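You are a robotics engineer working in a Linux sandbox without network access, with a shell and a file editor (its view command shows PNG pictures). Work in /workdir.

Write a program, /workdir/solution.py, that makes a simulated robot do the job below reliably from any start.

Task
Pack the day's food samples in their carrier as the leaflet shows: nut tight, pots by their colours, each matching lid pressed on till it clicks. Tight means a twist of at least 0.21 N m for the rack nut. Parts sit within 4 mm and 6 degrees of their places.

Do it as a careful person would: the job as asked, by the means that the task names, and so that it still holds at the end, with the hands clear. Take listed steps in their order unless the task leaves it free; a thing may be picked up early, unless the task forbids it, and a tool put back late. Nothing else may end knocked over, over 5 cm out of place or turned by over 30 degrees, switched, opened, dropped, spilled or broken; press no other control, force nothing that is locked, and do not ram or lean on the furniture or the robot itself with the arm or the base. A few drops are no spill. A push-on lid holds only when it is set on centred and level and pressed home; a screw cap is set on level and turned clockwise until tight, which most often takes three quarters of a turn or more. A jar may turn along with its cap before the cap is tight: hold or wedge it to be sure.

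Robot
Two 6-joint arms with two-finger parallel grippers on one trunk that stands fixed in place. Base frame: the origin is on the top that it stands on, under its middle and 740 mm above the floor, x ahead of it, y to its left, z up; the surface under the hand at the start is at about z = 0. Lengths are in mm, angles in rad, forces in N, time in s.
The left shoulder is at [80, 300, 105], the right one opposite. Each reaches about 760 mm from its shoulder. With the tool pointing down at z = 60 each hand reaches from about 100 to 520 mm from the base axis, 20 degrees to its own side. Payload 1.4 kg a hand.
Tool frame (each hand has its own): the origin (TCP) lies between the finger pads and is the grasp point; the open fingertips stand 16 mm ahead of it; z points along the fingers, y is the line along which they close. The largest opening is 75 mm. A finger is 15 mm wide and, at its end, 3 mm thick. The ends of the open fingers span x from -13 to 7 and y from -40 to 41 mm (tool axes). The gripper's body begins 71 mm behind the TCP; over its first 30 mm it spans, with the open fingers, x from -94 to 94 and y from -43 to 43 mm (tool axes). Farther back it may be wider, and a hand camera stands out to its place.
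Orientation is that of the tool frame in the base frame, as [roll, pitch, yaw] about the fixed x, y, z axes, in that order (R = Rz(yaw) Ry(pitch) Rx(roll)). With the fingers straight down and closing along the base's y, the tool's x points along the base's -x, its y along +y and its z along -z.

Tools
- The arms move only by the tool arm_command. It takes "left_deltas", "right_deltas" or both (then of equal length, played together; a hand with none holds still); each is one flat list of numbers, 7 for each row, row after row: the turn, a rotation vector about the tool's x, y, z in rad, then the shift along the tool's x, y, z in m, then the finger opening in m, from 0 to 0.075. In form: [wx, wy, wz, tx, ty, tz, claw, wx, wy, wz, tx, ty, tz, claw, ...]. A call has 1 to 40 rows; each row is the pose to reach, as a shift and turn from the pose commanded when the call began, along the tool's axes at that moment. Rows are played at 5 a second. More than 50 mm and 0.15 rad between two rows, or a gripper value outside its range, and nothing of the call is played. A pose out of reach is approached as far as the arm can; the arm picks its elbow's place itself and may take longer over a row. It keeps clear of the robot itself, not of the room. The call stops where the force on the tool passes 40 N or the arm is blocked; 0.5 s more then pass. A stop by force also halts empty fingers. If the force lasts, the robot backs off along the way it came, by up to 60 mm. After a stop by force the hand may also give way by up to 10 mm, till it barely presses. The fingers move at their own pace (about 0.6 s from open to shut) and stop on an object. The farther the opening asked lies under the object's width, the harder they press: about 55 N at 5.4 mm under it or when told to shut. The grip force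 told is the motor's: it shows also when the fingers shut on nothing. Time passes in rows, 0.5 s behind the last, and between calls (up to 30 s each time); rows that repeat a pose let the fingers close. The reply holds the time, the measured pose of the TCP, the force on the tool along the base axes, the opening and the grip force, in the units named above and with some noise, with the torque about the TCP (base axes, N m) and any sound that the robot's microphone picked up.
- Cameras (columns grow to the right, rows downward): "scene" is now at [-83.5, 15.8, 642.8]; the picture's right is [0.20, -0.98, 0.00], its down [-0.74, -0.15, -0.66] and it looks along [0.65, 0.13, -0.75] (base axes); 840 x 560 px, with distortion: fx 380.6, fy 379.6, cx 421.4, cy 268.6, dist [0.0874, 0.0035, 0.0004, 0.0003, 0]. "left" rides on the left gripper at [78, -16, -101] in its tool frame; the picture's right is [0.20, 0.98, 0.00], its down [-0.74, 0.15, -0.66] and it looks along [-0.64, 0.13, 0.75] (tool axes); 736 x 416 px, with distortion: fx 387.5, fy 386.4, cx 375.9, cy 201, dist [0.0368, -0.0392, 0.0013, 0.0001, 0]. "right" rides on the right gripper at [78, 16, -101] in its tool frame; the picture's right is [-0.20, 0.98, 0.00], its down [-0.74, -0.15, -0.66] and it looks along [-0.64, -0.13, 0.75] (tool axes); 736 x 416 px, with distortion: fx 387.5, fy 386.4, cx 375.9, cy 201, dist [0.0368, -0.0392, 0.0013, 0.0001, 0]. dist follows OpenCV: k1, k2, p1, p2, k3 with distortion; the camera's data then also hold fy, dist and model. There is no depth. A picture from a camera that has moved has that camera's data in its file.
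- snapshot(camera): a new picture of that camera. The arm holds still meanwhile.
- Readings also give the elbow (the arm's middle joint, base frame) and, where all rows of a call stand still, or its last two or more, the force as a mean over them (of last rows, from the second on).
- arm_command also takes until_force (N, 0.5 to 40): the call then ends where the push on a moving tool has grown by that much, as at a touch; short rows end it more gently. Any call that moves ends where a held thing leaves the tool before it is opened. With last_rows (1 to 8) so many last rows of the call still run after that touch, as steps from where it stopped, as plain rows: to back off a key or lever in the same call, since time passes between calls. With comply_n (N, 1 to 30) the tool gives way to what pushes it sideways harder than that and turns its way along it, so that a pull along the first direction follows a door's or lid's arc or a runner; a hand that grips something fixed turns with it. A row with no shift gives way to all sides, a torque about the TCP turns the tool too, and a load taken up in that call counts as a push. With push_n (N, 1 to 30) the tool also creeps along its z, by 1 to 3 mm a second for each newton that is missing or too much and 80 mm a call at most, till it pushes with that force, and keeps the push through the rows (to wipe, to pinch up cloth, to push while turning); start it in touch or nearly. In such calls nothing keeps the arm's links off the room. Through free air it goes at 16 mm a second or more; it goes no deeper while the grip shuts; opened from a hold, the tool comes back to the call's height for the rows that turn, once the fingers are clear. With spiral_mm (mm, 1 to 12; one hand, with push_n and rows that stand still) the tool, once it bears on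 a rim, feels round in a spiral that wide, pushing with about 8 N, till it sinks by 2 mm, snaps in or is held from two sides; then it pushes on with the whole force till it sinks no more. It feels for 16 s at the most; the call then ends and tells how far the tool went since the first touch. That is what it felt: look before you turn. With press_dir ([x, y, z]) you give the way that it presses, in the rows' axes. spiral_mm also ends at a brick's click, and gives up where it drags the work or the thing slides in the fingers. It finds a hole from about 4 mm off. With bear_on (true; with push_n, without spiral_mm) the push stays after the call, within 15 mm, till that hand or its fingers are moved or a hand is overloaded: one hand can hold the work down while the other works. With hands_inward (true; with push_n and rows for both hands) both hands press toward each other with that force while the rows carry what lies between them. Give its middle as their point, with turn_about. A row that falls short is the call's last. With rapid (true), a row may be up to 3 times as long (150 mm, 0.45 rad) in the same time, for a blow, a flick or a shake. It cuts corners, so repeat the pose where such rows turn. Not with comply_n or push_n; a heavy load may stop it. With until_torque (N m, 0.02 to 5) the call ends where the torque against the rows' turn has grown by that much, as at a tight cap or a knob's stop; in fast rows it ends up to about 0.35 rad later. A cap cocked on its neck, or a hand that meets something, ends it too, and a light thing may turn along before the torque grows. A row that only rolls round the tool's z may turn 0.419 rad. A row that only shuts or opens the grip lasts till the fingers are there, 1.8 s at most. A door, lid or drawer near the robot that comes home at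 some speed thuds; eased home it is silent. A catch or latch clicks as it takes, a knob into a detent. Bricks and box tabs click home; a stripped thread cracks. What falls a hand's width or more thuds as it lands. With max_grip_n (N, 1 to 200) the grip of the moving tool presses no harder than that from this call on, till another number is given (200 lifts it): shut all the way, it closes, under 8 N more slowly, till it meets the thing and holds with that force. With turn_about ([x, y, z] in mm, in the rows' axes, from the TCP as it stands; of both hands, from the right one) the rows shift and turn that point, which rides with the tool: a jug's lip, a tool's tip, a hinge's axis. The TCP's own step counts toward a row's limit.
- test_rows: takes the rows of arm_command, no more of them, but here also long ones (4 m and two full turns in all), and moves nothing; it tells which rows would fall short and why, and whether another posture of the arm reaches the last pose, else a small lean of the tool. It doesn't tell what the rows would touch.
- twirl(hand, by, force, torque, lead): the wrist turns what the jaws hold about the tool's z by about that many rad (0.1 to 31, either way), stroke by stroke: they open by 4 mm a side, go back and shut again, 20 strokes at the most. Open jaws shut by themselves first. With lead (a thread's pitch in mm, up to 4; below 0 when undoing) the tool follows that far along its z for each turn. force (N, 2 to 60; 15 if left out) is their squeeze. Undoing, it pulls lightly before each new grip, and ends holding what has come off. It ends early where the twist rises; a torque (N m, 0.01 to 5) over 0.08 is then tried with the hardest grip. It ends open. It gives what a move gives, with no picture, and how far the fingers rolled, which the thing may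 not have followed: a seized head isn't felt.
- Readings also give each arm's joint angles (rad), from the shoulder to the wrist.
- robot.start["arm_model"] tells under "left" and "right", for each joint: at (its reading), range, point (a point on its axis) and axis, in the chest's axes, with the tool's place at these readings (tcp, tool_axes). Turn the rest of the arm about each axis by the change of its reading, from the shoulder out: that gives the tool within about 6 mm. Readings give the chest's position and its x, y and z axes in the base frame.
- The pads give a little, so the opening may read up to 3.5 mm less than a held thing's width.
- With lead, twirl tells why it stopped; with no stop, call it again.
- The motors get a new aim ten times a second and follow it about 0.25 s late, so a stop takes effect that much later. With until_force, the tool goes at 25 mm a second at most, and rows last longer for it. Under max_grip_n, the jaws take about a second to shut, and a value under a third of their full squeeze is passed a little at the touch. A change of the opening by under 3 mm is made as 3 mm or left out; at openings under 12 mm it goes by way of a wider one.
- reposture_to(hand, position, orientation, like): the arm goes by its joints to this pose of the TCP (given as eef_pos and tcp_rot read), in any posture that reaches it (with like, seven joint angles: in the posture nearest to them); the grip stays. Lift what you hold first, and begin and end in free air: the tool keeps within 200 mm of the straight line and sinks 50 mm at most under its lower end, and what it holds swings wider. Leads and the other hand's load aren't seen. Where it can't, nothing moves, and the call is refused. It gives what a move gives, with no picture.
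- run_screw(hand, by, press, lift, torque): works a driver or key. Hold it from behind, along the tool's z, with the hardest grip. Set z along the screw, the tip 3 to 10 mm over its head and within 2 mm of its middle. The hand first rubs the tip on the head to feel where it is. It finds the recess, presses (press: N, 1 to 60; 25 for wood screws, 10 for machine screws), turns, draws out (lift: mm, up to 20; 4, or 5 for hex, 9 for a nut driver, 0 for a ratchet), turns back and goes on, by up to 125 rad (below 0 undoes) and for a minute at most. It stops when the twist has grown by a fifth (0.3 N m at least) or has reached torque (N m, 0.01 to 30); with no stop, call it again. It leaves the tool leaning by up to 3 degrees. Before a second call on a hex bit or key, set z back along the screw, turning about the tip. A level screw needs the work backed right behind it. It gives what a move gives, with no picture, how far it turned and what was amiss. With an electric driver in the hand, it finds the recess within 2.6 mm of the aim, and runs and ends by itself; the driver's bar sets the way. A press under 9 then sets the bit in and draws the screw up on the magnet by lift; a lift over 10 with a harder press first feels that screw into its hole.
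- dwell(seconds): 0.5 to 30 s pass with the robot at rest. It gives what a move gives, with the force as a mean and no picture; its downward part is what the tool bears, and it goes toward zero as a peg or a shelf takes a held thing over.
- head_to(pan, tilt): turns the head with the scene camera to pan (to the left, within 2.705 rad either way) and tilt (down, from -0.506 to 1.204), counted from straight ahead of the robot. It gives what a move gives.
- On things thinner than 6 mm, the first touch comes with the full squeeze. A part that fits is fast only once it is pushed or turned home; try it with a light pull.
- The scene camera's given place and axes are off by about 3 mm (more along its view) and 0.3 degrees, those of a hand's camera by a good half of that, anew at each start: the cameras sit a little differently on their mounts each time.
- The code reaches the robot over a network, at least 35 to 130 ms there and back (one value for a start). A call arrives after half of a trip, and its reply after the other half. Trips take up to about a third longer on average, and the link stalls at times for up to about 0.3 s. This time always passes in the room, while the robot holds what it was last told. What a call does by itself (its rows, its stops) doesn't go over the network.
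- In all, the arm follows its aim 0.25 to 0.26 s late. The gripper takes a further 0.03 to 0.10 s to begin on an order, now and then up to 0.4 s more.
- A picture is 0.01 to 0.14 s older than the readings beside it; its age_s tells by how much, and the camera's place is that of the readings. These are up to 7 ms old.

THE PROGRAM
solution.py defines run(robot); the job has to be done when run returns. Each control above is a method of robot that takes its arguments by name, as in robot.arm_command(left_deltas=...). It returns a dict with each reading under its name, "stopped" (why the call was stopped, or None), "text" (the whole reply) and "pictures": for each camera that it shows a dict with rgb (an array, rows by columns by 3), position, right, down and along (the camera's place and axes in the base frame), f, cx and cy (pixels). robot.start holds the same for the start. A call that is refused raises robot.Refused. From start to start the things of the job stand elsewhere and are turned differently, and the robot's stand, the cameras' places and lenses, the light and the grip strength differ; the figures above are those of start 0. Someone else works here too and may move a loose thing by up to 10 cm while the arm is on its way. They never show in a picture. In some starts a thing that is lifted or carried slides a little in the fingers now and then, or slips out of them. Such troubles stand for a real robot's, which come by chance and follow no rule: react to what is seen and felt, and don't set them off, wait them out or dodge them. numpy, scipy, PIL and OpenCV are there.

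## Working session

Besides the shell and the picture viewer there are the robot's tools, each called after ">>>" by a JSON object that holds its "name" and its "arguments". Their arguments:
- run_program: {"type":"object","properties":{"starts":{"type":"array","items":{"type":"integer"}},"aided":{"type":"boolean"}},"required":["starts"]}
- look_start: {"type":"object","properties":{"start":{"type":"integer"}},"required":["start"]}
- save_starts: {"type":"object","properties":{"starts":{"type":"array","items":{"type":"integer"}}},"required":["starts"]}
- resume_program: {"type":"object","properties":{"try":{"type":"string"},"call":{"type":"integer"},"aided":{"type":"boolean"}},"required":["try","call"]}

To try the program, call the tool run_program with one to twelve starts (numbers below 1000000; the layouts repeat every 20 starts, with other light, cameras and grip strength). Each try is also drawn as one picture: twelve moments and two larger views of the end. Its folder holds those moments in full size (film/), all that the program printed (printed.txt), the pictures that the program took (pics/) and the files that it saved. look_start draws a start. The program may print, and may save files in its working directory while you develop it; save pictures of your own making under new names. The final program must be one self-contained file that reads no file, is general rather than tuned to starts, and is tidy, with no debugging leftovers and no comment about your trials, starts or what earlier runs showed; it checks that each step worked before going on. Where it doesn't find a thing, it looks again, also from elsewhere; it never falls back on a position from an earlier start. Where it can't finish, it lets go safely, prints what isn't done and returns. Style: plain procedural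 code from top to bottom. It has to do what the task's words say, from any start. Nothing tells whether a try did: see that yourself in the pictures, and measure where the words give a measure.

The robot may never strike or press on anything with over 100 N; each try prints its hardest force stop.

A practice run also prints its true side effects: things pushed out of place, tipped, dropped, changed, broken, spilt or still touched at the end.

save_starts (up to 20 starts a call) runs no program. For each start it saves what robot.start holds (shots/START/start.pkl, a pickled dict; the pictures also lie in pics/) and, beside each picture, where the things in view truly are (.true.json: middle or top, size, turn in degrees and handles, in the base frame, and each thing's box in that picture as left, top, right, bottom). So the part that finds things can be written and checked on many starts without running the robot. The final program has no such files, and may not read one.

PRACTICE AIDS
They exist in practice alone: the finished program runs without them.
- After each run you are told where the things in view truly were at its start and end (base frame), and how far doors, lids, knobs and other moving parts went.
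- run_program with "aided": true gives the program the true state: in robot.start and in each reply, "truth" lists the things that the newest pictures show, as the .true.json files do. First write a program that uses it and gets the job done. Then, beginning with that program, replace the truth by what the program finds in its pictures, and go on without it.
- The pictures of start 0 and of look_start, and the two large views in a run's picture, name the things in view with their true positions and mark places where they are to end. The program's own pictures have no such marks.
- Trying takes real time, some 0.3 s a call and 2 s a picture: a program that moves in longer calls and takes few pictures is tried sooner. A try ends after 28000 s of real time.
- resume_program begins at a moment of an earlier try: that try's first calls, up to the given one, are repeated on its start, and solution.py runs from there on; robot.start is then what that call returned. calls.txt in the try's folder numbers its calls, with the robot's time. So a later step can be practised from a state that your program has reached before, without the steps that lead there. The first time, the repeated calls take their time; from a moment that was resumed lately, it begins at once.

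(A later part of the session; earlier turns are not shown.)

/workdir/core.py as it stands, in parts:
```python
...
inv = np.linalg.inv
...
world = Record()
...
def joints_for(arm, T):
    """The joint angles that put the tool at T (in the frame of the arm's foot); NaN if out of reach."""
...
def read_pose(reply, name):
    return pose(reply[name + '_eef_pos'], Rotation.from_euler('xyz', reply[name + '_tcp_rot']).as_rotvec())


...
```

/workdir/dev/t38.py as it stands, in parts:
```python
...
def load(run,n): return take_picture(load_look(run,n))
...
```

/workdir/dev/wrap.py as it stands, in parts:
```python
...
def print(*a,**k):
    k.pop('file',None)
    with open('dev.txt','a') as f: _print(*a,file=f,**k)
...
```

```bash
cd /workdir; cat src/h_job.py
```

```text
# --------------------------------------------------------------------------------------- handling

def pick_up(plan):
    """Grip a thing as planned."""
    arm, thing, hold = plan.arm, plan.thing, HOLDS[plan.thing.kind]
    clear = hold.top - hold.tips + 8

    def aim():
        return tool_for(thing, where(thing), plan.grasp, plan.pick)

    def check():
        moved = keep_track(arm.camera, thing)
        if moved:
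            raise Setback(f'the {moved[0].name} has moved')

    park(other_arm(arm))
    arm.opening = plan.opening
    travel(arm, raised(aim(), clear + RUN_UP))
    check()
    rehearse(arm, aim, clear, clear, 4, check)
    rehearse(arm, aim, clear, 0, 2, check)
    set_fingers(arm, 0, hold.squeeze)
    if not -5 < arm.width - hold.width < .8:
        loosen(thing, spread(5, 3))
        raise Setback(f'the fingers did not close on the {thing.name} alone')
    plan.origin = seat_on(None, where(thing))
    world.vacated.append(Record(kind=thing.kind, seat=plan.origin))
    attach(thing, arm)
    loosen(thing, spread(1.5, 1))
    arm.held, arm.plan, thing.not_at = thing, plan, []


def check_hold(arm):
    """Feel whether the fingers still hold their thing."""
    thing = arm.held
    if arm.width < HOLDS[thing.kind].width / 3:
        arm.held = None
        lose(thing, f'the {thing.name} slipped out')


def watch_carrier(camera):
    """Take a picture; it is a setback if the carrier is no longer where it was."""
    needed = None if camera is world.scene else world.carrier
    if any(thing is world.carrier for thing in keep_track(camera, needed)):
        raise Setback('the carrier has moved')


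def carry_over(arm, seat, planned):
    """Bring the held thing over a seat, and rehearse the way down; returns the tool's pose at the seat."""
    thing, entry = arm.held, HOLDS[arm.held.kind].entry

    def aim():
        return tool_for(thing, place_of(seat), inv(thing.T), planned)

    def check():
        check_hold(arm)
        loosen(thing, spread(.3, .2))
        if seat.parent is None:
            look(arm.camera)
            return
        watch_carrier(arm.camera)
        if tilt_of(arm.plan.grasp @ thing.T) > 9 * DEG:
            raise Setback(f'the {thing.name} has swung in the fingers')

    travel(arm, raised(aim(), entry + 5 + RUN_UP))
    if thing is world.rack:  # it may hide the carrier from the hand's camera
        watch_carrier(world.scene)
    check()
    rehearse(arm, aim, entry + 12, entry + 12, 6, check)
    rehearse(arm, aim, entry + 5, entry + 5, 1.2, check)
    return aim()


def slant_in(arm, seat, planned):
    """Slip a pack between the carrier's high walls: the near end first, up to its wall to make room for the far end."""
    pack, place = arm.held, place_of(seat)
    far = np.sign(place[:3, 0] @ (place - arm.foot)[:3, 3])

    def slanted(x, z, degrees):
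        end = seat.T @ pose((far * (x - PACK_END), 0, z), (0, -far * degrees * DEG, 0))
        return seat_on(seat.parent, end @ pose((far * PACK_END, 0, 0)))

    come_down(arm, carry_over(arm, slanted(4, 0, 7), planned), HOLDS['pack'].entry + 5, 30)
    stages = [(0, 29.5, 7), (-4, 29, 7), *((-4, 25.5 + slant / 2, slant) for slant in range(7, -1, -1)), (-1, 23, 0)]
    poses = [tool_for(pack, place_of(slanted(*stage)), inv(pack.T), planned) for stage in stages]
    drive(arm, joint_path(arm, np.array(poses)))
    return stages[-1][1]


def lower_in(arm, T, asked):
    """Lower the tool on to T for as long as it gets to the heights asked of it; returns the height that is left."""
    left, lag = where(arm)[2, 3] - T[2, 3], free_lag(arm, T)
    while 1.5 < left < asked + lag:
        asked = max(left - lag - 8, 1.4 - lag)
        drive(arm, joint_path(arm, raised(T, np.linspace(left, asked, int((left - asked) / 5) + 3)[1:])))
        left = where(arm)[2, 3] - T[2, 3]
    return left


def jiggle(arm, T, radius):
    """Circle and twist a little while bearing lightly on what is in the way, so that the held thing drops in.

    The touch pushes the soft arm aside, so the circle's middle is set off the other way.
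    """
    now = where(arm)[:3, 3]
    middle = np.r_[T[:2, 3] - np.clip(now[:2] - T[:2, 3], -5, 5), now[2] - free_lag(arm, T) - 1]
    angles = np.linspace(0, 2 * np.pi, 13)
    sizes = np.minimum(np.minimum(angles, angles[::-1]), 1)
    twists = np.sin(2 * angles) * (.7 * DEG * radius if arm.held.kind in SYMMETRY else 0)
    poses = pose(turn=np.outer(twists, UP)) @ pose_of((0, 0, 0), T[:3, :3])
    poses[:, :3, 3] = middle + radius * sizes[:, None] * spoke(angles)
    drive(arm, joint_path(arm, poses))


def set_down(arm, seat, planned):
    """Set the held thing on a seat; tells whether it went all the way."""
    thing, entry = arm.held, HOLDS[arm.held.kind].entry
    if thing.kind == 'pack' and seat.parent is world.carrier:
        asked = slant_in(arm, seat, planned)
    else:
        asked = max(entry - 10, -2)
        come_down(arm, carry_over(arm, seat, planned), entry + 5, asked)
    T = tool_for(thing, place_of(seat), inv(thing.T), planned)
    left, radius, near = lower_in(arm, T, asked), 2, np.clip(entry / 5, 2.5, 5)
    while left > near and radius <= 4:
        jiggle(arm, T, radius)
        left, before = lower_in(arm, T, left), left
        radius = 2 if left < before - 8 else radius + 2
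    check_hold(arm)
    return left <= near


def press_home(arm):
    """Press the held lid on, ever harder, till it is heard to click."""
    lid, q, point = arm.held, arm.q.copy(), where(arm.held)[:3, 3]
    try:
        for force in range(12, 37, 4):
            if press(arm, q, point, force)[arm.name + '_force'][2] > 30 or world.snaps > arm.plan.snaps:
                break
    except Setback as setback:
        print(setback)
    press(arm, q, point, 0)
    lid.clicked = world.snaps > arm.plan.snaps
    return lid.clicked


def thread_takes(arm):
    """Turn the held nut a little and pull lightly; tells whether the stud holds it."""
    nut = where(arm.held)
    turns = pose(turn=np.outer(np.arange(0, -16, -5) * DEG, UP))
    drive(arm, joint_path(arm, raised(nut @ turns @ inv(nut) @ where(arm), -3)))
    height = where(arm)[2, 3]
    shift_up(arm, 12)
    return where(arm)[2, 3] < height + 5


def goes_home(arm, seat, planned):
    """One try at seating the held thing.  A nut that seems too high may be on its thread for all that."""
    down = set_down(arm, seat, planned)
    if on_pot(seat):
        return down and press_home(arm)
    return down or (arm.held is world.nut and seat.parent is world.carrier and thread_takes(arm))


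def let_go(arm, parent):
    """Open the fingers, rise clear of the thing and see where it stays."""
    thing, hold = arm.held, HOLDS[arm.held.kind]
    play(arm, [arm.q + arm.trim])
    set_fingers(arm, arm.plan.opening)
    attach(thing, parent)
    loosen(thing, spread(1.5, 1))
    arm.held = None
    shift_up(arm, hold.top - hold.tips + 25)
    see_where_it_stays(arm, thing)


def move(plan):
    """Take a thing to its seat as planned."""
    arm, thing = plan.arm, plan.thing
    world.failures.append(plan.pick)  # a pose counts as failed till it has worked
    pick_up(plan)
    world.failures[-1], plan.snaps = plan.put, world.snaps
    for _ in range(3):
        if goes_home(arm, plan.seat, plan.put):
            let_go(arm, plan.seat.parent)
            world.failures.pop()
            return
    raise Setback(f'the {thing.name} will not go home')


def put_back(arm):
    """Set the held thing down where it was taken from."""
    set_down(arm, arm.plan.origin, arm.plan.pick)
    let_go(arm, None)


def clear_hand(arm):
    """Set down what a hand still holds, where it came from or else on whatever is under it, and move aside."""
    try:
        if arm.held:
            put_back(arm)
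    except Setback as setback:
        print(setback)
    if arm.held:
        lower_in(arm, raised(where(arm), -where(arm.held)[2, 3]), np.inf)
        let_go(arm, None)
    park(arm)


def back_off():
    """After a setback: let go of what is only touched, and raise the hands that are low."""
    for arm in world.arms:
        arm.trim = FIRST_TRIM
        try:
            if arm.held:
                check_hold(arm)
        except Setback as setback:
            print(setback)
        try:
            if not arm.held and arm.opening == 0:
                set_fingers(arm, min(max(arm.width + 14, 42), 75))
            if where(arm)[2, 3] < 140:
                shift_up(arm, min(140 - where(arm)[2, 3], 50))
        except Setback as setback:
            print(setback)


# ---------------------------------------------------------------------------------------- the nut

TIGHT = .21  # N m
THREAD_PITCH = 1.25
# Where the tool grips the nut, at any height of it on the thread.
NUT_GRIP = 103 * UP


def plan_strokes():
    """The arm, the lean and the row of headings that give the longest easy stroke round the stud."""
    stud, ways = apply(where(world.carrier), [NUT_GRIP])[0], []
    for arm, lean in itertools.product(world.arms, np.arange(0, 26, 5) * DEG):
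        direction, distance = bearing(arm, stud)
        headings = direction + np.arange(102, -103, -6) * DEG
        poses = tool_pose(stud, headings, lean)
        fits = slack(arm, readings_for(arm, raised(poses, 6))) > .08
        fits &= intrusion(terrain(arm, [world.nut]), poses, hand_points([HOLDS['nut'].opening])).around < 0
        for good, run in itertools.groupby(range(len(fits)), fits.__getitem__):
            run = list(run)
            if good and len(run) > 5:
                ways.append((len(run) - 40 * lean - distance / 50, arm, lean, headings[run]))
    if not ways:
        raise Setback('the nut is out of reach')
    return max(ways, key=lambda way: way[0])[1:]


def resists(twists):
    """Whether the latest twists lie well over TIGHT beyond the wrist's friction; they dip where the fingers slip."""
    friction = np.median(twists[:-4][:12]) if len(twists) > 8 else .1
    return len(twists) > 1 and np.mean(sorted(twists[-4:])[-2:]) - friction > TIGHT + .12


def tighten():
    """Turn the nut down, stroke by stroke, till it resists."""
    nut, hold = world.nut, HOLDS['nut']
    arm, lean, headings = plan_strokes()

    def aim(heading=headings[0]):
        return tool_pose(apply(where(world.carrier), [NUT_GRIP])[0], heading, lean)

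    def check():
        watch_carrier(arm.camera)

    park(other_arm(arm))
    arm.opening = hold.opening
    travel(arm, raised(aim(), 32 + RUN_UP))
    check()
    rehearse(arm, aim, 32, 32, 3, check)
    come_down(arm, aim(), 32, 0)
    for _ in range(int(9 * 2 * np.pi / np.ptp(headings)) + 1):
        set_fingers(arm, 0, 45)
        if abs(arm.width - hold.width) > 3:
            raise Setback('the fingers missed the nut')
        parts = 1 if nut.T[2, 3] > TUBE_TOP + 1.6 else len(headings) // 3
        for part in np.array_split(headings[1:], parts):
            nut.twists.append(drive(arm, joint_path(arm, aim(part)))[arm.name + '_ft_torque'][2])
            if resists(nut.twists):
                break
        play(arm, [arm.q + arm.trim])
        set_fingers(arm, hold.opening)
        nut.T[2, 3] = max(nut.T[2, 3] - THREAD_PITCH * (headings[0] - part[-1]) / (2 * np.pi), TUBE_TOP)
        loosen(nut, spread((0, 0, .3), 0))
        loosen(world.carrier, spread((1, 1, 0), (0, 0, 1)))
        if resists(nut.twists):
            shift_up(arm, 40)
            check()
            nut.tight = nut.T[2, 3] < TUBE_TOP + 2.5
            return
        drive(arm, joint_path(arm, aim(headings[::-1])))
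        check()
    raise Setback('the nut keeps turning')


# ---------------------------------------------------------------------------------------- the job

def sits(thing, seat):
    """Whether a thing is on a seat, well within the 4 mm and 6 degrees that are allowed."""
    T = inv(seat.T) @ relate(thing, seat.parent)[0]
    turn = wrap(yaw_of(T), SYMMETRY[thing.kind]) if thing.kind in SYMMETRY else 0
    return (thing.found and thing.parent is seat.parent and (thing.kind != 'lid' or thing.clicked)
            and norm(T[:2, 3]) < 3.5 and (T[2, 3] < 3.5 or thing is world.nut) and np.hypot(tilt_of(T), turn) < 5 * DEG)


def still_open(pairs):
    """The pairs of a thing and a seat for it of which neither is done with."""
    done = [(thing, seat) for thing, seat in pairs if sits(thing, seat)]
    return [(thing, seat) for thing, seat in pairs if not any(thing is a or seat is b for a, b in done)]


def detours(thing, seat):
    """Pairs of a free place where a thing may be set down on its way, and the seat that it would go to from there.

    These are where its like have stood.  A fallen pot may be stood up all over the tray, or be laid there handily.
    """
    places = [spot.seat.T for spot in world.vacated if spot.kind == thing.kind and spot.seat.T[2, 3] < 15]
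    if lies(thing) and world.tray.found:
        places += [where(world.tray) @ pose((x, y, 4)) for x in (-70, -23, 23, 70) for y in (-104, -52, 0, 52, 104)]
    others = [where(other)[:3, 3] for other in world.things[1:-1] if other.found and not lies(other)]
    places = [T for T in places if norm(others - T[:3, 3], axis=1).min() > 2 * HALF_WIDTH[thing.kind] + 7]
    pairs = [(seat_on(None, T), seat) for T in places]
    if lies(thing):
        for T in places:
            inward = bearing(nearest_arm(T[:3, 3]), T[:3, 3])[0] + np.pi
            pairs.append((seat_on(None, pose(T[:3, 3], inward * UP) @ ON_ITS_SIDE), seat_on(None, T)))
    return pairs


def next_plan(pairs):
    """The first good plan for one of the pairs; else one that sets a thing where it is easier to take; else any."""
    plans = []
    for thing, seat in pairs:
        plan = None if lies(thing) else choose_plan(thing, seat)
        if plan and plan.cost < GOOD_COST:
            return plan
        if plan:
            plans.append(plan)
    for thing, seat in pairs:
        for spot, goal in detours(thing, seat):
            first = choose_plan(thing, spot)
            before, thing.T = thing.T, inv(where(thing.parent)) @ spot.T
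            second = first and choose_plan(thing, goal)
            thing.T = before
            if second:
                first.cost += second.cost + (2 if goal is seat else 12)
                plans.append(first)
    if not plans:
        raise Setback(f'there is no way to bring the {pairs[0][0].name} to its place')
    return min(plans, key=lambda plan: plan.cost)


def stow(pairs):
    """Do one step of the leaflet, given the pairs of a thing and a seat that it may take; tells whether it is done."""
    setbacks = []
    for _ in range(6 + 3 * len(pairs)):
        try:
            for arm in world.arms:
                if arm.held:
                    put_back(arm)
            if not still_open(pairs):
                break
            keep_track(world.scene)
            for thing in [world.carrier] + [thing for thing, _ in still_open(pairs)]:
                if not is_there(thing):
                    find(thing)
            unsure = [thing for thing in world.things if not thing.sure]
            world.surroundings = np.minimum(world.surroundings, map_surroundings(unsure))
            move(next_plan(still_open(pairs)))
            setbacks = []
        except Setback as setback:
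            print(setback)
            back_off()
            setbacks.append(str(setback))
            if setbacks.count(str(setback)) == 4:
                break
    return not still_open(pairs)


def far_first(pairs, arm):
    """Far seats come first, so that the hand needn't reach over what it has set down."""
    return sorted(pairs, key=lambda pair: -bearing(arm, place_of(pair[1])[:3, 3])[1])


def screw_on():
    """Set the nut on the stud and tighten it; tells whether it is tight."""
    for _ in range(4):
        if world.nut.tight or not stow([(world.nut, seat_on(world.carrier, pose(THREAD_START * UP)))]):
            break
        try:
            tighten()
        except Setback as setback:
            print(setback)
            back_off()
    return world.nut.tight


def pack_carrier():
    """Follow the leaflet; returns the names of the steps that are not done."""
    carrier = world.carrier
    pockets = [seat_on(carrier, pose((0, y, FLOOR_TOP))) for y in (-POCKET_Y, POCKET_Y)]
    packs = far_first([(pack, pocket) for pocket in pockets for pack in world.packs], world.left)
    rack = [(world.rack, seat_on(carrier, pose(WALL_TOP * UP)))]
    pots = far_first([(world.pots[colour], seat_on(carrier, pose((a * HOLE_X, b * HOLE_Y, PACK_TOP))))
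                      for colour, (a, b) in CORNERS.items()], world.right)
    lids = [(world.lids[pot.colour], seat_on(pot, pose(LID_REST * UP))) for pot, _ in pots]
    steps = [('the cold packs', packs), ('the rack', rack), ('the nut', None), ('the pots', pots), ('the lids', lids)]
    for number, (_, pairs) in enumerate(steps):
        if not (stow(pairs) if pairs else screw_on()):
            return [name for name, _ in steps[number:]]
    for arm in world.arms:
        park(arm)
    shows = look(world.scene).shows
    for lid, _ in lids:
        if shows[lid.name] is False:
            see_where_it_stays(nearest_arm(where(lid)[:3, 3]), lid)
    return ['the lids'] if still_open(lids) else []


def run(robot):
    try:
        get_bearings(robot)
        undone = pack_carrier()
    except Setback as setback:
        undone = [f'the job ({setback})']
    for arm in world.arms:
        try:
            clear_hand(arm)
        except Setback as setback:
            undone.append(f'clearing the {arm.name} hand ({setback})')
    print('Not done: ' + ', '.join(undone) if undone else 'The carrier is packed.')
```

```bash
cd /workdir; cat dev/wrap.py dev/common.py dev/t38.py dev/v.py; ls runs/044_start72 | tail -20; tail -30 runs/044_start72/dev.txt; tail -30 runs/044_start72/printed.txt
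```

```text
# ======================= DEV ONLY =======================
import pickle as _pk, time as _tm, traceback as _tb, os as _os
np.set_printoptions(precision=2, suppress=True, linewidth=220)
_print=print
def print(*a,**k):
    k.pop('file',None)
    with open('dev.txt','a') as f: _print(*a,file=f,**k)
def _err(): print(_tb.format_exc());_print(_tb.format_exc()[-700:])
_FOOD={'lentil':'red','omelette':'blue','salad':'green','custard':'yellow'}
class _Proxy:
    def __init__(s, robot, n=0): s.r=robot; s.start=robot.start; s.Refused=robot.Refused; s.n=n; s.truth=robot.start.get('truth'); s.clock=0; s.log=[]
    def __getattr__(s, name):
        def call(**k):
            r=getattr(s.r,name)(**k); s.n+=1; s.clock=r.get('clock',s.clock)
            if r.get('truth'): s.truth=r['truth']
            s.log.append((s.n,name,k,{a:b for a,b in r.items() if a not in('pictures',)}))
            extra=[l for l in r['text'].split('\n') if l.strip() and not any(l.startswith(p) for p in('clock','left_','right_','chest','head pan','left joints allow','right joints allow','stops so far'))]
            if name not in('snapshot','test_rows') and (extra or r.get('stopped')): print('   [%d %s t=%.0f]'%(s.n,name,s.clock),r.get('stopped'),'|',' / '.join(extra)[:400])
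            return r
        return call
def _state():
    return _pk.dumps({k:v for k,v in vars(world).items() if k!='robot'})
def checkpoint(tag=''):
    open('state_%03d.pkl'%world.robot.n,'wb').write(_state()); print('== checkpoint',world.robot.n,tag,'t=%.0f'%world.robot.clock,'cpu %.0f'%_tm.process_time())
_follow,_look,_develop=follow,look,develop
_fits=[]
_match=match
def match(view,thing,T,cov):
    f=_match(view,thing,T,cov); _fits.append(f); return f
def follow(view,thing):
    _fits.clear(); T0=relate(thing,view.camera)[0]; r=_follow(view,thing)
    if r is not None:
        f=max([f for f in _fits if f] or [None],key=lambda f:f.merit if f else 0); d=twist_of(inv(T0)@relate(thing,view.camera)[0])
        view.note=getattr(view,'note',[])+['%s%s %.2f/%.1f %.1f,%.1f'%('' if r else '!!',''.join(w[0] if i<len(thing.name.split())-1 else w for i,w in enumerate(thing.name.split())),f.merit if f else 0,f.share if f else 0,norm(d[:3]),norm(d[3:5 if thing.kind in('pot','lid','nut') else 6])/DEG)]
    return r
def develop(camera,picture):
    _pk.dump((_state(),camera.name,{k:v for k,v in picture.items() if k!='rgb'}),open('look_%03d.pkl'%world.robot.n,'wb'))
    return _develop(camera,picture)
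_take_in=take_in
def take_in(v):
    v=_take_in(v); print('  look %d %s:'%(world.robot.n,v.camera.name),' | '.join(getattr(v,'note',[]))); return v
def truth_of(thing):
    best=None
    for t in world.robot.truth or []:
        n=t['name'];nm={'sample carrier':'carrier','pot rack':'rack','rack nut':'nut','cold pack':'cold pack'}.get(n)
        if n.endswith('sample pot'): nm=_FOOD[n.split()[0]]+' pot'
        if n.endswith('pot lid'): nm=n.split()[0]+' lid'
        if nm and thing.name.startswith(nm) and (best is None or norm(t['centre'][:2]-where(thing)[:2,3])<norm(best['centre'][:2]-where(thing)[:2,3])): best=t
    return best and {k:best[k] for k in('centre','yaw','tilt','foot_top_z')}
def resume_from(robot,path):
    vars(world).clear(); vars(world).update(_pk.load(open(path,'rb'))); vars(world).setdefault('failures',[]); world.robot=robot; robot.n=int(path[-7:-4])
def finish(robot):
    _pk.dump(robot.log,open('log.pkl','wb')); print('END calls',robot.n,'t',robot.clock,'cpu %.0f'%_tm.process_time())
_rehearse,_come_down,_lower_in,_move,_stow,_tighten,_survey,_set_down,_let_go,_find,_jiggle,_press,_run,_pick_up,_search=rehearse,come_down,lower_in,move,stow,tighten,survey,set_down,let_go,find,jiggle,press,run,pick_up,search
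def rehearse(arm,aim,clear,last,tol,check):
    def chk():
        T=raised(aim(),last);a=where(arm)[:3,3]-T[:3,3];check();T=raised(aim(),last);d=bearing(arm,T[:3,3])[0]
        R=np.array([spoke(d),spoke(d+np.pi/2),UP]);print('    rehearse at %.0f: track'%last,(R@a).round(1),'miss',(R@(where(arm)[:3,3]-T[:3,3])).round(1),'rot',(twist_of(where(arm)@inv(T))[3:]/DEG).round(1),'trim',(arm.trim*1e3).round())
    _rehearse(arm,aim,clear,last,tol,chk)
def show(p):
    a=p.arm;f=lambda T:'r%3.0f h%4.0f'%(bearing(a,T[:3,3])[1],wrap(heading_of(T)-bearing(a,T[:3,3])[0])/DEG)
    h=HOLDS[p.thing.kind];way=route(a,p.pick,raised(p.put,h.entry+5),hand_points([h.width],p.thing,inv(p.grasp)),terrain(a,[p.thing]),h)
    tip=np.arccos(np.clip((way.poses@inv(p.grasp))[:,2,2],-1,1)).max()
    print('PLAN',p.thing.name,a.name,'open',p.opening,'lean %2.0f shift %2.0f z%2.0f'%(np.arctan2(p.grasp[0,2],-p.grasp[2,2])/DEG,p.grasp[0,3],p.grasp[2,3]),'pick',f(p.pick),'put',f(p.put),'cost %.1f tip %.0f top %.0f'%(p.cost,tip/DEG,way.poses[:,2,3].max()),'' if p.seat.parent is not None else 'RELAY')
def tline(th):
    t=truth_of(th);return '%s: true %s z%s yaw %s tilt %s'%(th.name,t['centre'][:2],t['foot_top_z'],t['yaw'],t['tilt']) if t else th.name+': no truth'
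def tr(*ths):
    for th in ths: print('   ',tline(th),'est',(where(th)[:3,3]).round(1),'yaw %.1f'%(yaw_of(where(th))/DEG))
def ft(arm,r): print('   F',r[arm.name+'_force'],'M',r[arm.name+'_ft_torque'],'w',r[arm.name+'_width'],'ff',r[arm.name+'_finger_force'],'tcp',where(arm)[:3,3].round(1))
def move(p): checkpoint('plan');show(p);_move(p)
def pick_up(p): _pick_up(p);print('  gripped',p.arm.width);checkpoint('gripped')
def lower_in(arm,T,asked):
    left=_lower_in(arm,T,asked);print('  lower_in left %.1f'%left,'off',(where(arm)[:3,3]-T[:3,3]).round(1));return left
def set_down(arm,seat,planned):
    ok=_set_down(arm,seat,planned)
    if not ok: print('STUCK',arm.held.name);tr(arm.held);checkpoint('stuck')
    return ok
def jiggle(arm,T,radius): print('JIGGLE',arm.held.name,radius);checkpoint('jiggle');_jiggle(arm,T,radius)
def press(arm,q,point,force):
    r=_press(arm,q,point,force);print('  press',force,r[arm.name+'_force'],((arm.q-q)*1e3).round());return r
def let_go(arm,parent):
    th=arm.held;seat=arm.plan.seat;_let_go(arm,parent);T=inv(seat.T)@relate(th,seat.parent)[0]
    print('  placed',T[:3,3].round(1),'tilt %.1f'%(tilt_of(T)/DEG),'SITS' if sits(th,seat) else 'NOT SEATED',tline(th))
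def find(th): print('FIND',th.name);checkpoint('find');_find(th);tr(th)
def search(view,th,*a,**k):
    _fits.clear();r=_search(view,th,*a,**k);print('  look search',view.camera.name,th.name,r,sorted(['%.2f/%.1f'%(f.merit,f.share) for f in _fits if f])[::-1][:3]);return r
_drive=drive
def tighten():
    global drive
    checkpoint('tighten');a,l,h=plan_strokes();print('TIGHTEN',a.name,round(l/DEG),round(np.ptp(h)/DEG));tw=[]
    def drive(arm,w):
        r=_drive(arm,w)
        if arm.opening==0: tw.append(r[arm.name+'_ft_torque'][2])
        return r
    try: _tighten()
    finally: drive=_drive;print('  twists',tw,'z %.1f'%world.nut.T[2,3],world.nut.tight);tr(world.nut,world.carrier)
def survey():
    _survey();checkpoint('surveyed')
    for th in world.things:
        t=truth_of(th)
        if not th.found or t and norm(where(th)[:2,3]-t['centre'][:2])>8: print('SURVEY',th.name,th.found,where(th)[:3,3],t)
def run(robot):
    robot=_Proxy(robot)
    try: _run(robot)
    except Exception: _err()
    finish(robot)
def resumed(robot,path,then=None):
    global set_up,survey
    set_up=lambda r:resume_from(r,path);survey=then or (lambda:None)
    robot=_Proxy(robot)
    try: _run(robot)
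    except Exception: _err()
    finish(robot)
_slant_in=slant_in
def slant_in(arm,seat,planned):
    a=_slant_in(arm,seat,planned);r=world.robot.log[-1][3];P=place_of(seat);far=np.sign(P[:3,0]@(P-arm.foot)[:3,3]);print('  lower_in slanted: off',((inv(P)@where(arm.held))[:3,3]*(far,far,1)).round(1),'F',r[arm.name+'_force']);return a
_notice=keep_track
def keep_track(*a):
    m=_notice(*a)
    if m: print('NOTICED',[t.name for t in m])
    return m
import sys,pickle,time;sys.path.insert(0,'.')
from core import *
import core
from PIL import Image
import glob
np.set_printoptions(precision=1,suppress=True,linewidth=200)
sys.path.insert(0,'dev')
from v import load_look
def load(run,n): return take_picture(load_look(run,n))
def truth(run,n,kind):
    for m,name,k,r in pickle.load(open(f'runs/{run}/log.pkl','rb')):
        if m==n: return r.get('truth') or []
if __name__=='__main__':
  for run,n in [('041_start47',355),('041_start47',361),('032_start42',319),('034_start108',290),('034_start112',272),('031_start37',347),('027_start12',429),('029_start34',377),('030_start47',447),('031_start37',436),('033_start102',390),('033_start107',381)]:
    view=load(run,n);arm=view.camera.parent;thing=arm.held;hold=HOLDS[thing.kind];t0=time.time()
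    pad=pose((0,0,16.5-hold.pad));res=[]
    for slide,swing in itertools.product(np.linspace(0,hold.top-hold.tips-4,3),np.arange(-45,46,15)):
        T=inv(where(view.camera))@where(arm)@pad@pose(turn=(0,swing*DEG,0))@inv(pad)@thing.T@pose(-slide*UP)
        fit=match(view,thing,T,np.diag(spread((3,3,4),(3.5,3.5,3))**2))
        if fit: 
            W=where(view.camera)@fit.T
            res.append((round(fit.merit,2),round(fit.share,1),int(slide),int(swing),apply(W,[(0,0,hold.top/2)])[0].round().tolist(),round(tilt_of(W)/DEG)))
    res.sort(reverse=True)
    c=apply(where(thing),[(0,0,hold.top/2)])[0]
    tr=min(truth(run,n,0),key=lambda t:norm(np.array(t.get('centre',(1e3,0,0)))-c),default={})
    print(run,n,thing.name,'est',c,'true',tr.get('centre'),tr.get('tilt'),'%.1fs'%(time.time()-t0))
    for r in res[:3]:print('   ',*r)
"""v.py RUN call call ... : replay the look of these calls offline and draw the outlines -> v/m.png"""
import sys,glob; sys.path.insert(0,'/workdir/dev'); sys.path.insert(0,'/workdir')
from t1 import *
from PIL import Image
def rundir(run): return glob.glob('/workdir/runs/%s*'%run)[0]
def load_look(run,n):
    d=rundir(run);looks=sorted(glob.glob(d+'/look_*.pkl'),key=lambda f:int(f.split('_')[-1][:-4]));pics=sorted(glob.glob(d+'/pics/*.png'),key=lambda f:int(f.split('/')[-1].split('_')[0]))
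    f=pics[len(pics)-len(looks)+looks.index(d+'/look_%03d.pkl'%n)]
    st,cam,pic=pickle.load(open(d+'/look_%03d.pkl'%n,'rb'));assert cam in f,f
    vars(world).clear();vars(world).update(pickle.loads(st));pic['rgb']=np.array(Image.open(f).convert('RGB'))
    for t in world.things: vars(t).setdefault('sure',True);vars(t).setdefault('not_at',[])
    world.robot=Record(snapshot=lambda camera:{'pictures':{cam:pic}})
    return world.scene if cam=='scene' else getattr(world,cam).camera
def sheet(ims,cols=2,out='/workdir/v/m.png'):
    h=max(i.shape[0] for i in ims);w=max(i.shape[1] for i in ims);W=np.zeros((h*((len(ims)+cols-1)//cols),w*min(cols,len(ims)),3),np.uint8)
    for k,i in enumerate(ims): W[k//cols*h:k//cols*h+i.shape[0],k%cols*w:k%cols*w+i.shape[1]]=i
    cv2.imwrite(out,W[...,::-1])
if __name__=='__main__':
    ims=[];crop=None;args=sys.argv[2:]
    if args[0].startswith('c'): crop=list(map(int,args[0][1:].split(',')));args=args[1:]
    for n in map(int,args):
        v=look(load_look(sys.argv[1],n));print(n,{k:x for k,x in v.shows.items() if x is not None});im=overlay(v,2)
        im=im[2*crop[1]:2*crop[3],2*crop[0]:2*crop[2]].copy() if crop else cv2.resize(im,None,fx=.5,fy=.5,interpolation=cv2.INTER_AREA)
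        cv2.putText(im,str(n),(4,16),0,.5,(255,0,255),1);ims.append(im)
    sheet(ims,3 if crop else 2)
look_264.pkl
look_265.pkl
look_266.pkl
pics
printed.txt
solution.py
state_040.pkl
state_041.pkl
state_049.pkl
state_067.pkl
state_077.pkl
state_092.pkl
state_099.pkl
state_108.pkl
state_117.pkl
state_124.pkl
state_131.pkl
state_136.pkl
state_237.pkl
state_247.pkl
    m=_notice(*a)
  File "solution.py", line 1493, in keep_track
    view = look(camera)
  File "solution.py", line 917, in look
    return take_in(take_picture(camera))
  File "solution.py", line 1995, in take_in
    v=_take_in(v); print('  look %d %s:'%(world.robot.n,v.camera.name),' | '.join(getattr(v,'note',[]))); return v
  File "solution.py", line 910, in take_in
    view.shows[thing.name] = follow(view, thing)
                             ~~~~~~^^^^^^^^^^^^^
  File "solution.py", line 1985, in follow
    _fits.clear(); T0=relate(thing,view.camera)[0]; r=_follow(view,thing)
                                                      ~~~~~~~^^^^^^^^^^^^
  File "solution.py", line 880, in follow
    fit = match(view, thing, T, cov + np.diag(spread(.4, .2) ** 2))
  File "solution.py", line 1983, in match
    f=_match(view,thing,T,cov); _fits.append(f); return f
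  File "solution.py", line 715, in match
    twist = rough_twist(view, thing, T, edges, cov)
  File "solution.py", line 698, in rough_twist
    values, vectors = np.linalg.eigh(cov)
                      ~~~~~~~~~~~~~~^^^^^
    w, vt = gufunc(a, signature=signature)
            ~~~~~~^^^^^^^^^^^^^^^^^^^^^^^^
    raise LinAlgError("Eigenvalues did not converge")
numpy.linalg.LinAlgError: Eigenvalues did not converge

END calls 266 t 733.4 cpu 76
ugh_twist(view, thing, T, edges, cov)
  File "solution.py", line 698, in rough_twist
    values, vectors = np.linalg.eigh(cov)
                      ~~~~~~~~~~~~~~^^^^^
    w, vt = gufunc(a, signature=signature)
            ~~~~~~^^^^^^^^^^^^^^^^^^^^^^^^
    raise LinAlgError("Eigenvalues did not converge")
numpy.linalg.LinAlgError: Eigenvalues did not converge
```

```bash
cd /workdir; grep -n -v '^  File\|^    [a-z_~^]' runs/044_start72/dev.txt | tail -32 | cut -c1-260; cat > dev/t39.py <<'E'
import sys,pickle,glob;sys.path.insert(0,'.')
from core import *
np.set_printoptions(precision=4,suppress=True,linewidth=200)
for f in sorted(glob.glob('runs/044_start72/look_*.pkl'))[-8:]:
    st=pickle.loads(pickle.load(open(f,'rb'))[0]);c=st['cov']
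    print(f,np.isfinite(c).all(),np.abs(c).max(),np.linalg.eigvalsh(c).min() if np.isfinite(c).all() else None,[a.q for a in st['arms']])
E
python dev/t39.py
```

```text
135:  look 205 left: rack 0.99/0.4 0.3,0.0 | nut 0.69/0.8 0.2,0.0
136:  look 221 left: rack 0.98/0.4 0.4,0.0 | nut 0.61/0.8 0.1,0.0
137:  look 236 left: rack 0.98/0.4 0.9,0.2 | rlid 1.00/0.4 0.6,0.0 | blid 1.00/0.4 0.1,0.1 | glid 1.00/1.0 0.1,0.0 | bpot 0.81/0.6 0.1,0.0 | nut 0.63/0.8 0.3,0.0 | ptray 0.88/0.4 0.3,0.1
138:  twists [0.05, 0.06, 0.07, 0.03, 0.09, 0.08, 0.08, 0.06, 0.04, 0.01, 0.06, 0.02, 0.02, 0.1, 0.08, 0.0, 0.02, 0.08, 0.03, 0.05, 0.05, 0.09, 0.07, 0.1, 0.08, 0.08, 0.01, 0.07, 0.04, 0.05, 0.04, 0.01, 0.06, 0.06, 0.06, 0.06, 0.14, 0.27, 0.38, 0.48] z 90.9 Tr
141:  look 237 scene: carrier 0.93/0.3 0.0,0.0 | rack 0.93/0.7 0.0,0.0 | rlid 1.00/1.0 0.0,0.0 | blid 1.00/0.9 0.0,0.0 | glid 1.00/0.9 0.0,0.0 | ylid 0.98/0.8 0.0,0.0 | rpot 0.97/1.0 0.0,0.0 | bpot 0.84/1.0 0.0,0.0 | gpot 0.90/1.0 0.0,0.0 | ypot 0.96/1.0 0.0,0
142:== checkpoint 237 plan t=659 cpu 70
143:PLAN red pot right open 62 lean 35 shift -1 z52 pick r345 h   2 put r563 h  -9 cost 4.3 tip 2 top 145 
144:  look 242 right: glid 0.92/0.6 2.9,0.3 | rpot 0.81/0.6 0.2,0.0 | gpot 0.77/0.6 0.2,0.1 | ptray 0.91/0.3 0.1,0.1
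145:  look 244 right: glid 0.89/0.5 0.8,0.1 | rpot 0.93/0.8 0.3,0.1 | gpot 0.81/0.8 0.1,0.0
147:  look 246 right: blid 0.79/0.5 0.8,0.2 | rpot 0.89/1.0 0.4,0.1 | gpot 0.79/0.9 0.2,0.1
149:  gripped 44.2
150:== checkpoint 247 gripped t=698 cpu 73
151:  look 250 right: rpot 0.89/0.8 0.5,0.4 | nut 0.77/0.4 2.3,0.3
152:  look 252 right: rack 0.89/0.1 1.8,0.3 | rpot 0.98/0.6 0.2,0.1 | nut 0.91/0.6 0.7,0.2
154:  look 254 right: rpot 0.86/0.8 0.2,0.2 | nut 1.00/0.3 0.7,0.1
156:  look 256 right: rpot 0.94/0.7 0.1,0.1 | nut 0.96/0.5 0.5,0.1
158:  lower_in left 1.7 off [-1.5  0.6  1.7]
159:  look 262 right: 
160:  look 263 right: 
161:  look 264 right: 
162:  look 265 right: 
163:the red pot did not stay
164:Traceback (most recent call last):
167:         ~~~~^^^^^^^
172:            ~~~~^^^^^^^
186:                             ~~~~~~^^^^^^^^^^^^^
189:                                                      ~~~~~~~^^^^^^^^^^^^
198:                      ~~~~~~~~~~~~~~^^^^^
201:            ~~~~~~^^^^^^^^^^^^^^^^^^^^^^^^
204:numpy.linalg.LinAlgError: Eigenvalues did not converge
205:
206:END calls 266 t 733.4 cpu 76
runs/044_start72/look_252.pkl True 3.5519503007956215 -4.0397542359951785e-18 [array([ 0.9896, -0.0521,  1.3653,  1.5774,  0.0073,  0.0504]), array([0.9704, 0.9239, 0.378 , 1.3378, 0.0494, 0.0796])]
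runs/044_start72/look_254.pkl True 3.5495245176931585 -5.626204833057638e-18 [array([ 0.9896, -0.0521,  1.3653,  1.5774,  0.0073,  0.0504]), array([0.963 , 0.8891, 0.3754, 1.3359, 0.0471, 0.0774])]
runs/044_start72/look_256.pkl True 3.5489379407331016 -3.636124353520779e-18 [array([ 0.9898, -0.0516,  1.3645,  1.5778,  0.0074,  0.0506]), array([0.9625, 0.8847, 0.4371, 1.2834, 0.0434, 0.0755])]
runs/044_start72/look_262.pkl False nan None [array([ 0.9898, -0.0516,  1.3645,  1.5778,  0.0074,  0.0506]), array([0.9655,    nan,    nan,    nan, 0.0464, 0.0774])]
runs/044_start72/look_263.pkl False nan None [array([ 0.9898, -0.0516,  1.3645,  1.5778,  0.0074,  0.0506]), array([0.9655,    nan,    nan,    nan, 0.0464, 0.0774])]
runs/044_start72/look_264.pkl False nan None [array([ 0.9898, -0.0516,  1.3645,  1.5778,  0.0074,  0.0506]), array([0.9655,    nan,    nan,    nan, 0.0464, 0.0774])]
runs/044_start72/look_265.pkl False nan None [array([ 0.9898, -0.0516,  1.3645,  1.5778,  0.0074,  0.0506]), array([0.9655,    nan,    nan,    nan, 0.0464, 0.0774])]
runs/044_start72/look_266.pkl False nan None [array([ 0.9898, -0.0516,  1.3645,  1.5778,  0.0074,  0.0506]), array([0.9655,    nan,    nan,    nan, 0.0464, 0.0774])]
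```

```bash
cd /workdir; cat > dev/t39.py <<'E'
import sys,pickle,glob;sys.path.insert(0,'.')
from core import *
np.set_printoptions(precision=4,suppress=True,linewidth=200)
st=pickle.loads(pickle.load(open('runs/044_start72/look_256.pkl','rb'))[0]);vars(world).update(st)
arm=world.right
print(arm.limits, arm.links)
for m,name,k,r in pickle.load(open('runs/044_start72/log.pkl','rb')):
    if m>=249: print(m,name,r.get('right_joint angles'),joints_for(arm,inv(arm.foot)@read_pose(r,'right')) if 'right_eef_pos' in r else None,r.get('right_eef_pos'),r.get('right_force'),r.get('stopped'))
E
python dev/t39.py
```

```text
[[-2.5832  3.0193]
 [-1.5358  2.0595]
 [-0.2052  2.8142]
 [-1.2957  1.776 ]
 [-1.5359  1.5359]
 [-2.0596  2.0594]] [[  0.       0.       0.    ]
 [ 20.001    0.     104.9   ]
 [  0.       0.     264.0098]
 [  0.       0.     252.2507]
 [  0.       0.      74.003 ]
 [  0.       0.       0.    ]
 [ 44.0722   0.0344 166.2229]]
249 arm_command [0.969, 0.901, 0.0, 0.593, 1.133, 1.625, 0.089] [0.9685 0.904  0.3482 1.3748 0.0524 0.0896] [373.7, 148.0, 116.5] [-4.0, -5.3, -4.2] None
250 snapshot None None None None None
251 arm_command [0.97, 0.923, 0.0, 0.62, 1.098, 1.621, 0.08] [0.9704 0.9239 0.378  1.3378 0.0494 0.0796] [375.0, 151.8, 99.3] [6.6, 8.6, 2.5] None
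252 snapshot None None None None None
253 arm_command [0.963, 0.885, 0.0, 0.625, 1.091, 1.618, 0.079] [0.963  0.8891 0.3754 1.3359 0.0471 0.0774] [378.5, 150.2, 118.8] [3.2, 3.9, 1.1] None
254 snapshot None None None None None
255 arm_command [0.963, 0.885, 0.0, 0.677, 1.044, 1.614, 0.077] [0.9625 0.8847 0.4371 1.2834 0.0434 0.0755] [379.5, 152.1, 105.4] [0.8, 2.1, 0.2] None
256 snapshot None None None None None
257 arm_command [0.965, 0.887, 0.0, 0.77, 0.976, 1.616, 0.072] [0.9654 0.8877 0.5252 1.2174 0.0442 0.0705] [378.1, 152.3, 80.2] [6.2, 9.1, 2.3] None
258 arm_command [0.967, 0.82, 0.0, 0.911, 0.862, 1.62, 0.079] [0.9667 0.8213 0.6696 1.1025 0.0465 0.0769] [377.2, 152.1, 77.0] [-1.2, -2.8, 3.9] None
259 arm_command [0.967, 0.822, 0.0, 0.906, 0.866, 1.618, 0.079] [0.9664 0.8244 0.6616 1.1084 0.0484 0.0783] [377.7, 152.0, 77.5] [-6.9, -8.7, -4.6] None
260 arm_command [0.967, 0.822, 0.0, 0.892, 0.866, 1.618, 0.079] [0.9674 0.8226 0.6496 1.1072 0.0474 0.0776] [378.7, 154.7, 82.7] [-5.4, -7.5, -2.8] None
261 arm_command [0.965, 0.988, 0.0, 0.304, 1.232, 1.618, 0.077] [0.9655    nan    nan    nan 0.0464 0.0774] [383.7, 160.4, 153.8] [0.7, 1.3, -0.2] None
262 snapshot None None None None None
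263 snapshot None None None None None
264 snapshot None None None None None
265 snapshot None None None None None
266 snapshot None None None None None
```

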